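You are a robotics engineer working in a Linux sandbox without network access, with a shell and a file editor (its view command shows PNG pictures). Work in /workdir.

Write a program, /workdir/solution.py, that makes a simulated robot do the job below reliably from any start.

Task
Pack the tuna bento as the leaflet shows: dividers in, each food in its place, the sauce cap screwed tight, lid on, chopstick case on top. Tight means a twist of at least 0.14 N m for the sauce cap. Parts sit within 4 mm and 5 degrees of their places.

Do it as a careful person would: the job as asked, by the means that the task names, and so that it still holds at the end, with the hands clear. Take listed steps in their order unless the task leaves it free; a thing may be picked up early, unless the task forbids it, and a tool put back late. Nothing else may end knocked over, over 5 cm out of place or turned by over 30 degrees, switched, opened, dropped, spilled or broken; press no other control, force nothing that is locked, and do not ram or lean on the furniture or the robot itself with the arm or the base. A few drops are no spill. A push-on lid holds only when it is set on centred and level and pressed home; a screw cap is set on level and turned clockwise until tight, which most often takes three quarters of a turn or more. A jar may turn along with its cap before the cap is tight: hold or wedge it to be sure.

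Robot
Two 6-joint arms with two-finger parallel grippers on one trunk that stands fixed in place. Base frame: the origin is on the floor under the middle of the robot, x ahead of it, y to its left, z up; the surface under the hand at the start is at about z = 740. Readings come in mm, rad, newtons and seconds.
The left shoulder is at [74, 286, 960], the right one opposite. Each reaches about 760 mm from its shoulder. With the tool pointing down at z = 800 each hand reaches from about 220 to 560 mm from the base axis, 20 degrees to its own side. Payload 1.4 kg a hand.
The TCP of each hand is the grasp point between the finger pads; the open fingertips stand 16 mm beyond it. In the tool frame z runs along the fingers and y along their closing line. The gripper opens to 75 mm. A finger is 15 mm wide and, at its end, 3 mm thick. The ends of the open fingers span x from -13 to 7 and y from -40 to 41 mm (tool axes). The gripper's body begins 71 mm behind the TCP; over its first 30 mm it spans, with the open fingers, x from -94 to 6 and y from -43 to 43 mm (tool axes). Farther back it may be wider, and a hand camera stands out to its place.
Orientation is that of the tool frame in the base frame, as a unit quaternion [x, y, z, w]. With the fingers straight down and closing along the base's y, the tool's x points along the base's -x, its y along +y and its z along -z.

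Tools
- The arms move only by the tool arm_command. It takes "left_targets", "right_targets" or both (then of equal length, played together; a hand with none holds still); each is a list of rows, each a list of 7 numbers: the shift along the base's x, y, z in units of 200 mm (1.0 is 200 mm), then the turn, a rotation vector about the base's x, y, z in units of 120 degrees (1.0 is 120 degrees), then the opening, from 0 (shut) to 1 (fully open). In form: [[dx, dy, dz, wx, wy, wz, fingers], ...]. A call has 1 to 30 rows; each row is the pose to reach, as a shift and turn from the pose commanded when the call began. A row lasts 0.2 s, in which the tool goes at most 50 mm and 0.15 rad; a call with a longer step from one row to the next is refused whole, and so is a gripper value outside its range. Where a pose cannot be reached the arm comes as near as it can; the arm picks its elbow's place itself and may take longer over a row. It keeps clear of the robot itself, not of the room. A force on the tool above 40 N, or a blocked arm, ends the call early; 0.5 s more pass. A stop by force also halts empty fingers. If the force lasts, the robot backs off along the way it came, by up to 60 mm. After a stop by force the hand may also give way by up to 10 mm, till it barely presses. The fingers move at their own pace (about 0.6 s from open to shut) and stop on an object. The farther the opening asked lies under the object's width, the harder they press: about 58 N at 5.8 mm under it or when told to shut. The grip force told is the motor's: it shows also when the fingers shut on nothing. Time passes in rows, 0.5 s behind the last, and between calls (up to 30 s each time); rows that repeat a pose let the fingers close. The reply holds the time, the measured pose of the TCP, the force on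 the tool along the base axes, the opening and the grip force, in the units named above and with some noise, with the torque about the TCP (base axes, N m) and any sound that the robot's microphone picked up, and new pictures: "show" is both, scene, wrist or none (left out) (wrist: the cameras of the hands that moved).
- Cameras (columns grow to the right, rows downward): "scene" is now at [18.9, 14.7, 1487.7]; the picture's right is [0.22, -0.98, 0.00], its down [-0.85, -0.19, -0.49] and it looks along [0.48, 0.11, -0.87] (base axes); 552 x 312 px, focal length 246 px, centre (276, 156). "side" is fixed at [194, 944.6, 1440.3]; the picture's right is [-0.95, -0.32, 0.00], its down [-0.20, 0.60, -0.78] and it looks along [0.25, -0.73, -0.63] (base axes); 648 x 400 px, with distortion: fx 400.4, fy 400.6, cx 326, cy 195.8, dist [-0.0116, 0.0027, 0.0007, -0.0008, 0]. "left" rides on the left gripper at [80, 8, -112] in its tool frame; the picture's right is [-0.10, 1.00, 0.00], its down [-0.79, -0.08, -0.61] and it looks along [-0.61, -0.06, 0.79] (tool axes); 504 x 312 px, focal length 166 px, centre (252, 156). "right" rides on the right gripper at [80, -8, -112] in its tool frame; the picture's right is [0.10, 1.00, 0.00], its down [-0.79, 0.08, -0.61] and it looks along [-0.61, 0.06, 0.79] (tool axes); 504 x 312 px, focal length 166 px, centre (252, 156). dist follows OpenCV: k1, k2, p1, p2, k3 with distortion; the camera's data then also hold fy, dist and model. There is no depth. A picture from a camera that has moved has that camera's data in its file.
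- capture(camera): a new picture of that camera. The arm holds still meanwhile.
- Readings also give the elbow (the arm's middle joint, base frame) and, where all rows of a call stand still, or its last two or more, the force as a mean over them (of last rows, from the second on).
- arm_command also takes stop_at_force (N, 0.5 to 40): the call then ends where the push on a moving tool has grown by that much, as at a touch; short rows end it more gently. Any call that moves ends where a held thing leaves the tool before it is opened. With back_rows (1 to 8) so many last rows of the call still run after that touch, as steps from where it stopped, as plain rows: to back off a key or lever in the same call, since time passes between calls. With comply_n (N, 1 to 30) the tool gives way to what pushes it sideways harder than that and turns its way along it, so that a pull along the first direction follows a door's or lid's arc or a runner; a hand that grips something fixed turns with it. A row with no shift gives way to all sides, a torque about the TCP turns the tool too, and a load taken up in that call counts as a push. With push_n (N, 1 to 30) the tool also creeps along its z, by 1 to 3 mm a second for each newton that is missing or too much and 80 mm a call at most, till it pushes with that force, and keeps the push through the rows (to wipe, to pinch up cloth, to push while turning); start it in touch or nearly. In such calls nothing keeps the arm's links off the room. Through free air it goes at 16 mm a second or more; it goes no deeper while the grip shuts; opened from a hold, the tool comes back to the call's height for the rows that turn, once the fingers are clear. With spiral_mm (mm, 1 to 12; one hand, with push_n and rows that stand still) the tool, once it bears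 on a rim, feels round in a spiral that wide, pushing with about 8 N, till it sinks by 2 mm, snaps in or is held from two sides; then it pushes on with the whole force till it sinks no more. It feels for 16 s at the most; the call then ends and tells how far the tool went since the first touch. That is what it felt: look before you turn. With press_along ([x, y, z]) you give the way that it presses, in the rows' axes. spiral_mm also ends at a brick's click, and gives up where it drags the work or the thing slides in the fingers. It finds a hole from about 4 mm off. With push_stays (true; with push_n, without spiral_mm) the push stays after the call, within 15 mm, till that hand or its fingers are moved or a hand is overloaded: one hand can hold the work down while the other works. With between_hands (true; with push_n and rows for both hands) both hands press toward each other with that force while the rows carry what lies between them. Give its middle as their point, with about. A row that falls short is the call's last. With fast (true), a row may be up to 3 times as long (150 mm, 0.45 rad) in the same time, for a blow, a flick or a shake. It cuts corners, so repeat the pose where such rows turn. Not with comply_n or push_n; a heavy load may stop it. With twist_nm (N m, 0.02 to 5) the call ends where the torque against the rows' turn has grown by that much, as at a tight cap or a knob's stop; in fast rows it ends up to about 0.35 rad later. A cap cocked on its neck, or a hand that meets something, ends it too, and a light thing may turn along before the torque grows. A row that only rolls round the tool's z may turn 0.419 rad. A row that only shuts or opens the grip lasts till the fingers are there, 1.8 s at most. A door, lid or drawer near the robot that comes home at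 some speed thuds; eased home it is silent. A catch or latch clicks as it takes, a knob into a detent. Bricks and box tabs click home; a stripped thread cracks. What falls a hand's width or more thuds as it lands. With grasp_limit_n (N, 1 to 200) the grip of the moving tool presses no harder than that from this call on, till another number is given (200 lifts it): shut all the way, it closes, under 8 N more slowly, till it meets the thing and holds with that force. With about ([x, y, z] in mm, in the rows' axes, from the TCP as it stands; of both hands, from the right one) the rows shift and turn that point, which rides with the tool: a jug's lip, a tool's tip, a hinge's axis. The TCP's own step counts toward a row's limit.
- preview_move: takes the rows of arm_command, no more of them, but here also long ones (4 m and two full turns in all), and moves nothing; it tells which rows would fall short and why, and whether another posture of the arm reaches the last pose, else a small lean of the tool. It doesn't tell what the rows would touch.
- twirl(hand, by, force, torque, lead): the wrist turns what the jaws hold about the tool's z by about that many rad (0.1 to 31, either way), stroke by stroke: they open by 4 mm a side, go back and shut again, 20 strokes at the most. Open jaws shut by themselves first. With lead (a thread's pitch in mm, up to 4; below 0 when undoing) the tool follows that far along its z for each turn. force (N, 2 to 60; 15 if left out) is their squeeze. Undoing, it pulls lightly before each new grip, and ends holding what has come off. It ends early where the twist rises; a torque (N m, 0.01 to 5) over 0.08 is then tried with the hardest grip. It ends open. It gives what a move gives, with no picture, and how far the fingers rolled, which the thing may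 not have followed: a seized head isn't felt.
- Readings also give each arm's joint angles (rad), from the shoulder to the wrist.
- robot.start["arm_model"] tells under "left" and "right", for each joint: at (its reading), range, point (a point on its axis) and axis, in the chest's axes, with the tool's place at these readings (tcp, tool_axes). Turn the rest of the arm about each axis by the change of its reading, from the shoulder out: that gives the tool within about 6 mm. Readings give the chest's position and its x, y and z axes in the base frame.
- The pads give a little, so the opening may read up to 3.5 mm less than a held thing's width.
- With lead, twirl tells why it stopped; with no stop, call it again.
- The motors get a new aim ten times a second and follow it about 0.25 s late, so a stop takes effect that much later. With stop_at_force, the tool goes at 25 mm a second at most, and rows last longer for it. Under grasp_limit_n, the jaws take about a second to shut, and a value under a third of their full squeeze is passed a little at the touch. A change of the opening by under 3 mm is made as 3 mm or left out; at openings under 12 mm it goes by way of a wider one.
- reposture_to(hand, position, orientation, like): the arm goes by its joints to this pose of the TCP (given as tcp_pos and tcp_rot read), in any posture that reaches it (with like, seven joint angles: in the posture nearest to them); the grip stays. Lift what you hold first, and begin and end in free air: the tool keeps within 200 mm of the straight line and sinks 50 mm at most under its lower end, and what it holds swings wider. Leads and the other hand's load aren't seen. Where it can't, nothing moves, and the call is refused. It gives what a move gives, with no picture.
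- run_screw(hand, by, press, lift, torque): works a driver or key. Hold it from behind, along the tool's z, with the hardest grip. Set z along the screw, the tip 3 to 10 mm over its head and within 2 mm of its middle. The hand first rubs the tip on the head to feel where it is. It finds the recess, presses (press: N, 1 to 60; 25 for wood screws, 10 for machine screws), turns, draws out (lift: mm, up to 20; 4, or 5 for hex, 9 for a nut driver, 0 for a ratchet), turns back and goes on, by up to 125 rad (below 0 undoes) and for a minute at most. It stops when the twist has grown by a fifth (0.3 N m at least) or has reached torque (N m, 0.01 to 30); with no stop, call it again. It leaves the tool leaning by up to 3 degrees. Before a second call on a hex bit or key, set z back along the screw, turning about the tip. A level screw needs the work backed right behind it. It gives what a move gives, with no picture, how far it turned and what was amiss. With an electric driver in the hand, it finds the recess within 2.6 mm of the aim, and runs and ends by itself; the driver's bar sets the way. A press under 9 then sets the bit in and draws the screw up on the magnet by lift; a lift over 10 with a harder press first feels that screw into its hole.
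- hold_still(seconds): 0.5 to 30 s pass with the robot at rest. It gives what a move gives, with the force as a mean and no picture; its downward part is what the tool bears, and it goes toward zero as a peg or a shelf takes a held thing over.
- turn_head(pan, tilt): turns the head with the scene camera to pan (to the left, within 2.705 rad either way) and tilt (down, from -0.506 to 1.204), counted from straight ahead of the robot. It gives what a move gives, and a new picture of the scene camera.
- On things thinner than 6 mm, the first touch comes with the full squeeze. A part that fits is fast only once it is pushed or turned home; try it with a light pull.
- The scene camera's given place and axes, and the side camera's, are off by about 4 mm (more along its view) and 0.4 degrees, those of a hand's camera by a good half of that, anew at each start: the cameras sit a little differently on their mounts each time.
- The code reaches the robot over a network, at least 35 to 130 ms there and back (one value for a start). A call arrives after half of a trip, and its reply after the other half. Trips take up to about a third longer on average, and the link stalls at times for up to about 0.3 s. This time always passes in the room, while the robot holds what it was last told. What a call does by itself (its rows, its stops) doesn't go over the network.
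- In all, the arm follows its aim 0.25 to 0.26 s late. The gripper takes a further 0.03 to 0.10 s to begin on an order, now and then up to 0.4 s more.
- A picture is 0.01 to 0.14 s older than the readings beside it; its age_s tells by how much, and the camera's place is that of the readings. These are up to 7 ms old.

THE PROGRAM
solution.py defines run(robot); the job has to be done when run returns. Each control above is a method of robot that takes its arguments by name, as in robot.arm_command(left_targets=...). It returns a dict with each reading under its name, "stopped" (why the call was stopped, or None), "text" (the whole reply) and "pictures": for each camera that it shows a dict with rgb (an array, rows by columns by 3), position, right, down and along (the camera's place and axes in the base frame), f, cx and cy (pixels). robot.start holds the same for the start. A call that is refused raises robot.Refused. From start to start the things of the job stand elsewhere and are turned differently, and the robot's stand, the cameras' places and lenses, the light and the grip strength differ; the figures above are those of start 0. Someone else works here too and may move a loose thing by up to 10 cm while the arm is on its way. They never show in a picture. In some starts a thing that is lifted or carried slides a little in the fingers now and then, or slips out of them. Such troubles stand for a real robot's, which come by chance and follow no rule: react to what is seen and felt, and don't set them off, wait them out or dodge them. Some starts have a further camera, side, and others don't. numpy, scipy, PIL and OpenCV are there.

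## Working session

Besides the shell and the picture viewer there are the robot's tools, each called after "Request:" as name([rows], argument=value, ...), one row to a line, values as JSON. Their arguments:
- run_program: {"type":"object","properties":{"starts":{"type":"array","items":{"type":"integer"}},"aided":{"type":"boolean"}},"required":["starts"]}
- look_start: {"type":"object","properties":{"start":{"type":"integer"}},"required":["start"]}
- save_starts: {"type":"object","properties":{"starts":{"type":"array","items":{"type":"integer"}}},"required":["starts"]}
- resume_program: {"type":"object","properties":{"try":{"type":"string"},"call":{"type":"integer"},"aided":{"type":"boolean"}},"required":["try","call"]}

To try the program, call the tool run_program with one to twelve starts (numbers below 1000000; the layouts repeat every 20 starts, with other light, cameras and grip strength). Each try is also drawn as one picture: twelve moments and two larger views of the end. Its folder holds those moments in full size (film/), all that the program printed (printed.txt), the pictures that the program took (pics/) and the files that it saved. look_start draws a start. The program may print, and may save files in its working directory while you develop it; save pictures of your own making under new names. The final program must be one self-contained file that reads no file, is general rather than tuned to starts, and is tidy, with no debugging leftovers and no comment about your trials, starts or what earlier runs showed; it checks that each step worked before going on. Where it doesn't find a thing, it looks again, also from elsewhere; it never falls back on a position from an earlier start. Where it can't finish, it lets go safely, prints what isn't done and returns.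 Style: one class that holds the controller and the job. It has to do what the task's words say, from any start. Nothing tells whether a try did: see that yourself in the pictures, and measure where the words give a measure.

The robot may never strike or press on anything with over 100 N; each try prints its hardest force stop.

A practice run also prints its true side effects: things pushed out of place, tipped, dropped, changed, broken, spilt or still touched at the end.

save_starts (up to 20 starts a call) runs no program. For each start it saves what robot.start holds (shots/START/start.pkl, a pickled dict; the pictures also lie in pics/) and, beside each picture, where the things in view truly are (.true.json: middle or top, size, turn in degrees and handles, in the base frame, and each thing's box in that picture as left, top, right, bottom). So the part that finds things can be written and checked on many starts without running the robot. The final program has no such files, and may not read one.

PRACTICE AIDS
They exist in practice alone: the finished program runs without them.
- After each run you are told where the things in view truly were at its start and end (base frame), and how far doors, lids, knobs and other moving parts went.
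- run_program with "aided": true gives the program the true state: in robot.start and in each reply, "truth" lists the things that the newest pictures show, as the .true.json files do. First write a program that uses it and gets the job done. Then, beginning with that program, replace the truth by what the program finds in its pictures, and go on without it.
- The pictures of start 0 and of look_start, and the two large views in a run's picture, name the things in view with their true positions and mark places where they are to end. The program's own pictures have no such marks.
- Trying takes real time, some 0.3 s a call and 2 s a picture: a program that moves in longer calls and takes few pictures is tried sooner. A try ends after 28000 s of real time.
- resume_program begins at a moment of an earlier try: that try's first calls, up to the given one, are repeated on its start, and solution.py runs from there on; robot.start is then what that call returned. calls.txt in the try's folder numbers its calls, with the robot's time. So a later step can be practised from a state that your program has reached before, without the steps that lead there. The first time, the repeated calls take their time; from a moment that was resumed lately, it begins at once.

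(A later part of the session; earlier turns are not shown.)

```bash
cd /workdir && ls && wc -l src/* && cat src/00_head.py src/18_grips.py src/20_class.py src/25_track.py
```

```text
__pycache__
build.sh
ctl.py
dev.py
exp
geo.py
harness.py
kin.py
lg.sh
lib.py
mk.sh
mock.py
mont.py
pics
runs
sb.sh
shots
solution.py
src
src_ctx10
src_ctx4
src_ctx5
src_ctx6
src_ctx7
src_ctx8
src_ctx9
start0
summ.py
tmp
up.py
    75 src/00_head.py
   101 src/05_arm.py
   159 src/10_shapes.py
   257 src/15_vision.py
    55 src/16_room.py
    67 src/17_match.py
    82 src/18_grips.py
   169 src/20_class.py
   169 src/25_track.py
   241 src/27_find.py
   137 src/30_plan.py
   348 src/35_hands.py
   469 src/40_job.py
     4 src/90_run.py
  2333 total
"""Packs the tuna bento as its leaflet shows.

The left arm assembles; the right arm hands it the things that lie beyond its reach.  The arms' readings
are a few degrees off, so one Kalman filter estimates their errors together with the places of all things,
from the edges of known shapes in the hand cameras' pictures.  Lengths are in mm, angles in rad.
"""
from contextlib import suppress
from itertools import islice
from types import SimpleNamespace

import cv2
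import numpy as np
from numpy.linalg import inv, norm
from scipy.spatial.transform import Rotation

DEG = np.pi / 180
TABLE_Z, BOARD_Z = 740.0, 750.0
BOARD_HALF = np.array([161.4, 441, 5])


# ---------------------------------------------------------------- rigid poses (4 x 4, any leading axes)

def shift(x=0.0, y=0.0, z=0.0):
    out = np.zeros(np.broadcast(x, y, z).shape + (4, 4)) + np.eye(4)
    out[..., 0, 3], out[..., 1, 3], out[..., 2, 3] = x, y, z
    return out


def turn(axis, angle):
    a, b = (axis + 1) % 3, (axis + 2) % 3
    out = np.zeros(np.shape(angle) + (4, 4)) + np.eye(4)
    out[..., a, a] = out[..., b, b] = np.cos(angle)
    out[..., b, a], out[..., a, b] = np.sin(angle), -np.sin(angle)
    return out


def twist(step):
    """The pose for a shift and a rotation vector."""
    step = np.array(step, float)
    out = shift(step[..., 0], step[..., 1], step[..., 2])
    spin = Rotation.from_rotvec(step[..., 3:].reshape(-1, 3))
    out[..., :3, :3] = spin.as_matrix().reshape(step.shape[:-1] + (3, 3))
    return out


def untwist(pose):
    spin = Rotation.from_matrix(pose[..., :3, :3].reshape(-1, 3, 3)).as_rotvec()
    return np.concatenate([pose[..., :3, 3], spin.reshape(pose.shape[:-2] + (3,))], -1)


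def carry(pose, points):
    return points @ np.swapaxes(pose[..., :3, :3], -1, -2) + pose[..., None, :3, 3]


def unit(vectors):
    return vectors / (norm(vectors, axis=-1, keepdims=True) + 1e-9)


def yaw_of(pose):
    return np.arctan2(pose[..., 1, 0] - pose[..., 0, 1], pose[..., 0, 0] + pose[..., 1, 1])


def tilt_of(pose):
    return np.arccos(np.clip(pose[..., 2, 2], -1, 1))


def wrap(angle, period=2 * np.pi):
    return (angle + period / 2) % period - period / 2


def grid(*axes):
    """All combinations of the axes' values, one flat array for each axis."""
    return [values.ravel() for values in np.meshgrid(*axes, indexing='ij')]


# ---------------------------------------------------------------- grips and places

HOVER = 55.0
FINE = np.array([1.0, 1.0, 1.5, 0.02, 0.02, 0.02])
PITCHES = np.array([-45, -35, -25, -16, -8, 0, 8, 16, 25, 33, 40, 45, 48]) * DEG
# Where things are taken if not across their middle: x, y, z, the hand's heading, width, depth of the tips, cost.
HANDLES = {
    'box': [(0, y, 20, heading, 4.6, 16, 0) for y in (-85.8, 85.8) for heading in (0, 180)]
    + [(x, y, 20, heading, 4.6, 16, 0.8) for x in (-121.5, 121.5) for y in (-25, 25) for heading in (90, 270)],
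    'long divider': [(34, 0, 13, 180, 5, 16, 0), (-34, 0, 13, 0, 5, 16, 0)],
    'short divider': [(x, 0, 13, heading, 5, 16, 0.5 * ((x > 0) == (heading == 0)))
                      for x in (-24, 24) for heading in (0, 180)],
    'lid': [(0, 0, 5, heading, 33, 3.5, 0) for heading in (0, 180)]
    + [(0, y, 5, heading, 3.6, 3.5, 3) for y in (-14.7, 14.7) for heading in (0, 180)],
    'case': [(side * x, 0, 0, heading, 22, 4, cost) for side, heading in ((1, 0), (-1, 180))
             for x, cost in ((0, 0), (60, 0.5), (85, 1.4), (-60, 1.7), (-85, 2.4))],
    'closed pot': [(0, 0, 12, heading, 38.8, 3.5, 0) for heading in range(0, 360, 15)],
}
SQUEEZE = {'box': 58, 'long divider': 58, 'short divider': 58, 'lid': 30, 'case': 25, 'pot': 15, 'cap': 45,
           'closed pot': 30}
SOFT_SQUEEZE = 3.5
# Things that look the same on their side, and the opening below which the pads hold them lying so.
NARROW = {'rice ball': 28.5, 'omelette': 22.8}
# The leaflet's places: x to the right and y to the back for someone who faces the gold fan, and the turn.
PLACES = {'long divider': [(0, 0, 0)], 'short divider': [(-40.2, 0, 90), (40.2, 0, 90)],
          'tuna': [(-24.5, 43, 0), (24.5, 43, 0), (0, 43, 0)], 'omelette': [(64, 43, 0), (98, 43, 0)],
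          'rice ball': [(-99, 43, 0), (-63, 43, 0)], 'ginger cup': [(18.75, -43, 0)], 'bean cup': [(-18.75, -43, 0)],
          'roll': [(-99, -43, 0), (-63, -43, 0)], 'pot': [(81, -43, 0)], 'lid': [(0, 0, 0)], 'case': [(0, 0, 0)]}
# The left arm's joint angles at which it shows the pot to the right hand, and the twist that it gives the cap.
SHOWING, TIGHT = np.array([-0.35, 0.52, 1.7, 0.15, -0.55, 0]), 0.2


def resting_frame(shape, pose):
    """The turn, in a thing's own frame, whose z is the axis that points most nearly up."""
    up = pose[2, :3]
    if abs(up[2]) > norm(up[:2]):
        return turn(1, np.pi * (up[2] < 0))
    heading = np.arctan2(up[1], up[0])
    return turn(2, np.round(heading / (np.pi / 2)) * np.pi / 2 if shape.period else heading) @ turn(1, np.pi / 2)


def levelled(shape, pose):
    """The pose set level on the side that is lowest, with the middle at z = 0, and the middle's height over that side."""
    rest = resting_frame(shape, pose)
    level = shift(*pose[:2, 3]) @ turn(2, yaw_of(pose @ rest)) @ inv(rest)
    return level, abs(level[2, :3]) @ shape.half if shape.period else shape.half[2 * int(abs(level[2, 2]) > 0.5)]


def handles(kind, pose):
    """Where a thing that lies like this can be taken: poses in its frame whose y is the closing line, and for
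    each the width, the depth of the fingertips, the cost, and how far along and up the grip may be shifted."""
    shape = SHAPES[kind]
    rest = resting_frame(shape, pose) if shape.small else np.eye(4)
    half = abs(rest[:3, :3].T) @ shape.half if shape.period else np.roll(shape.half, int(abs(rest[2, 2]) < 0.5))
    circular = not shape.period and abs(rest[2, 2]) > 0.5
    if kind in HANDLES and (shape.period or circular):
        rows = [row + (0, 0) for row in HANDLES[kind]]
    else:
        deepest = max(half[2] - 4.5, 3)
        rows = [(0, 0, 0, heading, 2 * half[int(heading % 180 == 0)], depth, 0.1 * (deepest - depth),
                 max(half[int(heading % 180 > 0)] - 9, 0) * (not circular), 0.3 * half[2])
                for heading in range(0, 360, 15 if circular else 90) for depth in {deepest, 3, 0.5}]
    x, y, z, heading, *figures = np.array(rows).T
    return rest @ shift(x, y, z) @ turn(2, heading * DEG), np.array(figures).T


def grip_poses(anchors, figures, draws):
    """The tool's poses for grips at these handles, the same once the pads have set the thing straight between
    them, and their costs.  A draw is pitch, skew, incline and the shares of the shifts along and up."""
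    (_, depth, cost, along, rise), (pitch, skew, incline, *shares) = figures.T, draws.T
    along, rise = along * shares[0], rise * shares[1]
    anchors, hand = anchors @ shift(along, 0, rise), turn(1, pitch) @ FLIP @ shift(2.5, 0, depth - 16)
    return (anchors @ turn(2, skew) @ turn(0, incline) @ hand, anchors @ turn(0, incline / 2 * (rise > 0)) @ hand,
            cost + 1.2 * abs(pitch) + 4 * abs(skew) + 4 * abs(incline) + 0.06 * abs(along) + 0.15 * rise)


def backed(tools, distance):
    """The tool's poses drawn upward by this distance, in the plane of its fingers."""
    way = unit([0, 0, 1] - tools[..., :3, 1] * tools[..., 2:3, 1]) * np.asarray(distance)[..., None]
    return shift(*np.moveaxis(way, -1, 0)) @ tools


# ---------------------------------------------------------------- the controller and the job

KINDS = (['box', 'lid', 'case', 'long divider'] + ['short divider'] * 2 + ['tuna'] * 3 + ['omelette'] * 2
         + ['rice ball'] * 2 + ['ginger cup', 'bean cup'] + ['roll'] * 2 + ['pot', 'cap'])
PARKED = {'left': np.array([1.25, -0.15, 1.5, 1.4, 0, 0]), 'right': np.array([-0.15, -0.4, 1.3, 1.4, 0, 0])}
JOINT_LEVER = np.array([400, 450, 450, 250, 180, 120])
# How far a joint may jump as it breaks loose, backward and forward.
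JOINT_JOLT = np.array([[2, 9, 5, 4, 2.5, 2.5], [2, 5, 5, 4, 2.5, 2.5]]) / 1e3
JOINT_CHOICES = np.c_[tuple(grid(*[[0, 1]] * 6))][1:]


class BentoPacker:
    def __init__(self, robot):
        self.robot = robot
        self.rng = np.random.default_rng(0)
        self.arms = {hand: SimpleNamespace(q=None, goal=None, command=None, slack=np.zeros(6), errors=ERROR_MEAN.copy(),
                                           width=75.0, opening=75.0, margin=45, hold=0, sliding=None, lifted=None,
                                           gaps=[], rows=np.arange(36) + 36 * k)
                     for k, hand in enumerate(SIDE)}
        self.things = [SimpleNamespace(number=k, kind=kind, shape=SHAPES[kind], pose=None, holder=None, origin=None,
                                       place=None, seated=False, doubtful=False, tumbled=False, ambiguous=False,
                                       heading=np.zeros(3), shunned=[], rows=np.arange(6) + 72 + 6 * k)
                       for k, kind in enumerate(KINDS)]
        self.box, self.lid, self.case, *self.dividers = self.things[:6]
        self.pot, self.cap = self.things[-2:]
        self.cov = np.diag(np.r_[ERROR_SPREAD, ERROR_SPREAD, np.zeros(6 * len(KINDS))]**2)
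        self.gains, self.fixtures, self.floors, self.board, self.leaflet = {}, [], [], None, None
        self.front, self.examined, self.packed, self.tight = np.eye(4), None, [], False
        self.take_readings(robot.start)

    # ------------------------------------------------------------ moving the arms

    def take_readings(self, reply):
        for hand, arm in self.arms.items():
            angles, side = reply[hand + '_joint angles'], SIDE[hand]
            tool = forward(hand, [-side * angles[0], angles[1], angles[3], angles[4],
                                  side * (angles[5] - np.pi / 2), side * angles[6]])
            tool[:3, 3] = reply[hand + '_tcp_pos']
            self.joints_moved(arm, inverse(hand, tool))
            arm.width = reply[hand + '_width']
        return reply

    def joints_moved(self, arm, q):
        """Follows the joints' play; the wandering part of the errors is forgotten with the way covered."""
        if arm.q is not None:
            moved = np.sign(q - arm.q) * np.maximum(abs(q - arm.q) - 0.0015, 0)
            arm.slack = np.clip(arm.slack + moved / 0.003, -1, 1)
            kept, rows = np.exp(-norm(moved) / 0.6 - 0.2 * np.minimum(abs(moved) / 0.01, 1)), arm.rows[WANDER]
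            arm.errors[WANDER] *= kept
            self.cov[rows] *= kept[:, None]
            self.cov[:, rows] *= kept
            self.cov[rows, rows] += (1 - kept**2) * ERROR_SPREAD[WANDER]**2
        arm.q = q
        if arm.command is None:
            arm.goal = q

    def tool(self, hand):
        arm = self.arms[hand]
        return true_tool(hand, arm.q, arm.slack, arm.errors)

    def joints_for(self, hand, tools):
        """The readings at which the tool truly has these poses, coming from where the arm is."""
        arm, q = self.arms[hand], inverse(hand, tools)
        for _ in range(3):
            slack = np.clip(arm.slack + (q - arm.q) / 0.006, -1, 1)
            q = inverse(hand, forward(hand, q) @ inv(true_tool(hand, q, slack, arm.errors)) @ tools)
        return q

    def regain_command(self, hand):
        """Rows count from the commanded pose, which is unknown at the start and after a stop: set it anew."""
        arm = self.arms[hand]
        q = np.clip(arm.q, JOINT_LOW, JOINT_HIGH)
        tool = forward(hand, q - JOINT_SINK)
        arm.command, arm.goal = q, q
        try:
            self.take_readings(self.robot.reposture_to(hand=hand, position=tool[:3, 3].tolist(),
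                                                       orientation=Rotation.from_matrix(tool[:3, :3]).as_quat().tolist()))
        except self.robot.Refused:
            arm.command = arm.q + JOINT_SINK

    def play(self, hand, commands, opening=None, **options):
        """Runs the arm through these joint commands; returns the last reply, or None if it was stopped."""
        arm = self.arms[hand]
        if arm.command is None:
            self.regain_command(hand)
        arm.opening = arm.opening if opening is None else float(np.clip(opening, 0, 75))
        dense = [arm.command]
        for q in commands:
            step = untwist(inv(forward(hand, dense[-1])) @ forward(hand, q))
            count = int(max(norm(step[:3]) / 44, norm(step[3:]) / 0.135, abs(q - dense[-1]).max() / 0.15)) + 1
            dense += list(np.linspace(dense[-1], q, count + 1)[1:])
        for first in range(1, len(dense), 30):
            start, tools = (forward(hand, q - JOINT_SINK) for q in (arm.command, dense[first:first + 30]))
            rows = np.c_[(tools - start)[:, :3, 3] / 200, untwist(tools @ inv(start))[:, 3:] / (120 * DEG),
                         np.full(len(tools), arm.opening / 75)]
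            reply = self.take_readings(self.robot.arm_command(**{hand + '_targets': rows.tolist()}, **options))
            arm.command = dense[first + len(tools) - 1]
            if reply['stopped'] or 'push_n' in options or any('out of reach' in key for key in reply):
                for each in self.arms.values():
                    each.command, each.goal = None, each.q
                reply = None
                break
        self.check_hold(hand)
        return reply

    def check_hold(self, hand):
        arm, thing = self.arms[hand], self.held(hand)
        if thing is not None and arm.width < arm.hold:
            pose = self.where(thing)
            self.assume(thing, shift(z=BOARD_Z + thing.shape.half[2] - pose[2, 3]) @ pose, np.eye(6))
            thing.doubtful = thing.tumbled = True
            raise RuntimeError(f'the {thing.kind} slipped out of the fingers')

    def follow(self, hand, path, opening=None, rest=2, **options):
        """Follows a path of readings, each joint led by as much as friction holds it back."""
        arm = self.arms[hand]
        if arm.command is None:
            self.regain_command(hand)
        path = np.vstack([arm.goal, path])
        lag = friction_lag(hand, path)
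        lead, commands = np.clip((arm.command - arm.goal) / lag[0], -1, 1), []
        for k in range(1, len(path)):
            lead = np.clip(lead + (path[k] - path[k - 1]) / 0.004, -1, 1)
            commands.append(path[k] + lead * lag[k])
        arm.goal = path[-1]
        return self.play(hand, commands + commands[-1:] * rest, opening, **options)

    def sweep(self, hand, way, pace):
        """A path by the joints through these angles, which slows down towards each of them."""
        path = [self.arms[hand].goal]
        for goal in way:
            start = path[-1]
            step = untwist(inv(forward(hand, start)) @ forward(hand, goal))
            count = max(norm(step[:3]) / 34, norm(step[3:]) / 0.11, abs(goal - start).max() / 0.11) / pace
            if count > 0.05:
                share = np.r_[np.linspace(0, 1 - 0.4 / max(count, 1), int(count) + 2)[1:], 1]
                path += list(start + share[:, None] * (goal - start))
        return path[1:] + path[-1:]

    def miss(self, hand, target):
        return untwist(inv(self.tool(hand)) @ target)

    def settle(self, hand, target, tolerance, tries=6):
        """Works the tool up to this pose against the joints' friction, moving as few joints as will do."""
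        arm, tolerance = self.arms[hand], np.array(tolerance)
        for _ in range(tries):
            miss = self.miss(hand, target) / tolerance
            if arm.command is None or abs(miss).max() < 1:
                break
            slopes = (untwist(inv(forward(hand, arm.q)) @ forward(hand, arm.q + 1e-5 * np.eye(6))) / tolerance).T * 1e5
            some = slopes * JOINT_CHOICES[:, None]
            ways = np.linalg.solve(np.swapaxes(some, 1, 2) @ some + 400 * np.eye(6), (miss @ some)[..., None])[..., 0]
            jolt = (JOINT_CHOICES * (norm(slopes, axis=0) * JOINT_JOLT[(ways > 0) * 1, np.arange(6)])**2).sum(1)
            way = ways[np.argmin(((ways @ slopes.T - miss)**2).sum(1) + 0.4 * jolt)]
            sign = np.sign(way)
            lag = friction_lag(hand, arm.q)
            lead = np.clip(sign * (arm.command - arm.q) + np.maximum(0.002, 0.6 * abs(way)),
                           lag + arm.errors[12:18] * (1 - sign * arm.slack) + abs(way), 1.4 * lag + 0.012 + abs(way))
            self.play(hand, [np.where(sign, arm.q + sign * lead, arm.command)] * 3)
        self.relax(hand)

    def relax(self, hand):
        """Takes the strain off joints that stick far behind their command, lest they jump later."""
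        arm = self.arms[hand]
        lag = friction_lag(hand, arm.q)
        if arm.command is not None and (abs(arm.command - arm.q) > 1.15 * lag).any():
            self.play(hand, [np.clip(arm.command, arm.q - 0.7 * lag, arm.q + 0.7 * lag)])
        arm.goal = arm.q

    # ------------------------------------------------------------ seeing

    def view_of(self, camera, picture):
        view = make_view(picture)
        if camera in self.arms:
            arm = self.arms[camera]
            tool = view.pose @ inv(CAMERA_MOUNT[camera])
            arm.gaps.append((forward(camera, arm.q) - tool)[:3, 3])
            self.joints_moved(arm, inverse(camera, shift(*np.median(arm.gaps[-41:], 0)) @ tool))
            view.hand, view.q, view.slack = camera, arm.q, arm.slack
            mask_hand(view, arm.width)
        spots = np.c_[tuple(grid(np.linspace(-0.9, 0.9, 30), np.linspace(-0.95, 0.95, 70), [1]))] * BOARD_HALF
        board = shift(470, 80, BOARD_Z - 5) if self.board is None else self.board
        pixels, seen = look_up(view, project(view, carry(inv(self.camera(view)) @ board, spots)))
        balance = board_balance(pixels[seen])
        if balance is not None:
            self.gains.setdefault(camera, []).append(balance)
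        develop(view, picture['rgb'], np.median(self.gains.get(camera, [np.ones(3)])[-9:], 0))
        return view

    def picture(self, hand):
        """A view from the hand's camera, taken again if the arm had not yet come to rest."""
        for _ in range(3):
            before = self.arms[hand].q
            view = self.view_of(hand, self.robot.capture(camera=hand)['pictures'][hand])
            if abs(view.q - before).max() < 0.01:
                break
        return view

    def camera(self, view):
        if view.hand is None:
            return view.pose
        errors = self.arms[view.hand].errors
        return true_tool(view.hand, view.q, view.slack, errors) @ true_mount(view.hand, errors)

    def frame(self, holder):
        """A thing's pose is kept in the frame of what holds it: a hand, the box, or None for the room."""
        return np.eye(4) if holder is None else self.where(self.box) if holder == 'box' else self.tool(holder)

    def where(self, thing):
        return self.frame(thing.holder) @ thing.pose

    def known(self, without=()):
        return [thing for thing in self.things if thing.pose is not None and thing not in without
                and (thing.holder != 'box' or self.box.pose is not None)]

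    def blocks(self, frame=np.eye(4), without=()):
        """The boxes that stand for all known things but these, in this frame."""
        known = self.known(without)
        into = [shift(*-thing.shape.boxes[:, 0].T) @ inv(self.where(thing)) @ frame for thing in known]
        return (np.concatenate(into + [np.zeros((0, 4, 4))]),
                np.concatenate([thing.shape.boxes[:, 1] for thing in known] + [np.zeros((0, 3))]))

    def spread(self, thing, pose, sideways, up, tilt, yaw):
        """Covariance in a thing's own frame, from spreads along and about the room's axes."""
        yaw = yaw if thing.shape.period or tilt_of(pose) > 1 else 0
        axes = np.kron(np.eye(2), pose[:3, :3])
        return axes.T @ np.diag(np.square([sideways, sideways, up, tilt, tilt, yaw])) @ axes

    def assume(self, thing, pose, cov, holder=None):
        """Starts a thing's estimate afresh from its pose in the room."""
        thing.pose, thing.holder = inv(self.frame(holder)) @ pose, holder
        self.cov[thing.rows], self.cov[:, thing.rows] = 0, 0
        self.cov[np.ix_(thing.rows, thing.rows)] = cov

    def loosen(self, thing, sideways, up=0.0, tilt=0.0, yaw=0.0):
        self.cov[np.ix_(thing.rows, thing.rows)] += self.spread(thing, self.where(thing), sideways, up, tilt, yaw)

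    def expect(self, view, thing, change=np.zeros(84)):
        """The thing's pose in the camera's frame, and its slopes by the arms' errors, the box's pose and its own."""
        changes = change + np.vstack([np.zeros(84), 1e-5 * np.eye(84)])
        errors = {hand: arm.errors + changes[:, arm.rows] for hand, arm in self.arms.items()}
        camera = true_tool(view.hand, view.q, view.slack, errors[view.hand]) @ true_mount(view.hand, errors[view.hand])
        frame = np.eye(4)
        if thing.holder == 'box':
            frame = self.where(self.box) @ twist(changes[:, self.box.rows])
        elif thing.holder:
            arm = self.arms[thing.holder]
            frame = true_tool(thing.holder, arm.q, arm.slack, errors[thing.holder])
        poses = inv(camera) @ frame @ thing.pose @ twist(changes[:, 78:])
        return poses[0], untwist(inv(poses[0]) @ poses[1:]).T / 1e-5

    def fuse(self, view, thing, seen, info):
        """Kalman update with a pose seen by a hand's camera.  Returns how unlikely it was, or None if it is refused."""
        rows = np.r_[:78, thing.rows]
        ray, (depth, tilt) = inv(seen)[:3, 3], (0.5, 0.15) if thing.holder == view.hand else (0.05, 0.04)
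        shaded = thing.holder == 'box' and thing.shape.small and thing not in (self.pot, self.cap)
        noise = np.diag(np.square([1.5 if shaded else 0.15] * 3
                                  + [tilt if thing.shape.small else 0.2 / thing.shape.half.max()] * 3))
        noise[:3, :3] += np.outer(ray, ray) * depth**2 * thing.shape.small
        change = np.zeros(len(self.cov))
        for _ in range(3):
            expected, slopes = self.expect(view, thing, change[rows])
            news = untwist(inv(expected) @ seen) + slopes @ change[rows]
            shared = self.cov[:, rows] @ slopes.T
            narrowing = np.eye(6) + info @ (1.01 * slopes @ shared[rows] + noise)
            trust = np.linalg.solve(narrowing, info)
            change = shared @ trust @ news
        if news @ trust @ news > 35:
            return None
        self.cov = self.cov - shared @ trust @ shared.T
        self.cov = (self.cov + self.cov.T) / 2
        for arm in self.arms.values():
            arm.errors = arm.errors + change[arm.rows]
        for other in self.things:
            if other.pose is not None:
                other.pose = other.pose @ twist(change[other.rows])
        return news @ trust @ news + np.linalg.slogdet(narrowing)[1]

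    def observe(self, view, thing):
        """Looks for the thing where it is expected and takes in what the view shows.

        Returns how well the view bears the estimate out, or 0 if the thing isn't there.
        """
        rows, shape = np.r_[:78, thing.rows], thing.shape
        pose, slopes = self.expect(view, thing)
        cov = slopes @ self.cov[np.ix_(rows, rows)] @ slopes.T
        blocks = self.blocks(self.camera(view), [thing])
        if thing.holder == view.hand and self.arms[view.hand].width > 18:
            view = SimpleNamespace(**{**vars(view), 'free': np.ones_like(view.free)})
        blur = np.sqrt(np.trace(cov[:3, :3]) + np.trace(cov[3:, 3:]) * shape.half.max()**2)
        start, _, share = search(view, shape, pose, cov, blocks, self.rng, int(np.clip(2 * np.log(blur), 0, 7)))
        if blur > 8:
            cov = cov * (8 / blur)**2 + np.diag(np.square([1.5] * 3 + [0.015] * 3))
        starts = [(start, (3, 2, 2) if shape.small or blur < 4 else (8, 5, 3, 2, 2))]
        starts += [(pose, (5, 3, 2, 2))] * (shape.small or shape.lined)
        starts += [(start, (16, 10, 6, 3, 2, 2))] * bool(shape.lined and blur > 12)
        seen, info, found = max((fit_edges(view, shape, each, 4 * cov, blocks, reaches) for each, reaches in starts),
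                                key=lambda fit: fit[2])
        self.stats = share, found, start, seen
        if shape.lined:
            needed = 0.25 if self.lid.holder == view.hand else 0.42
        else:
            needed = 0.55 if share < 0.2 else 0.4 if shape.small else 0.3
        if found < needed:
            return 0
        surprise = self.fuse(view, thing, seen, info)
        return 0 if surprise is None else found * np.exp(-surprise / 70)

    def snapshot(self):
        return self.cov.copy(), [thing.pose for thing in self.things], [arm.errors.copy() for arm in self.arms.values()]

    def restore(self, cov, poses, errors):
        self.cov = cov.copy()
        for thing, pose in zip(self.things, poses):
            thing.pose = pose
        for arm, values in zip(self.arms.values(), errors):
            arm.errors = values.copy()

    def choose(self, views, thing, ways):
        """Keeps that one of the ways (pose, covariance) for the thing which the views bear out best, if any."""
        trials = [(0, self.snapshot())]
        for pose, cov in ways:
            self.assume(thing, pose, cov, thing.holder)
            likelihood = 1 - 0.1 * tilt_of(pose) * (thing.tumbled and tilt_of(pose) > 1)
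            trials.append((likelihood * sum(self.observe(view, thing) for view in views), self.snapshot()))
            self.restore(*trials[0][1])
        merit, state = max(trials, key=lambda trial: trial[0])
        self.restore(*state)
        self.merits = [trial[0] for trial in trials]
        return merit > 0.3 * len(views)

    def shown(self, view, thing):
        """The share of the thing's outline that ought to show in the view."""
        camera = self.camera(view)
        points = carry(inv(camera) @ self.where(thing), corner_points(thing.shape) * [1, 1, 0] + [0, 0, thing.shape.half[2]])
        free = look_up(view, project(view, points))[1] & (points[:, 2] > 30)
        return np.mean(free & ~hidden(np.zeros(3), points, self.blocks(camera, [thing])))
```

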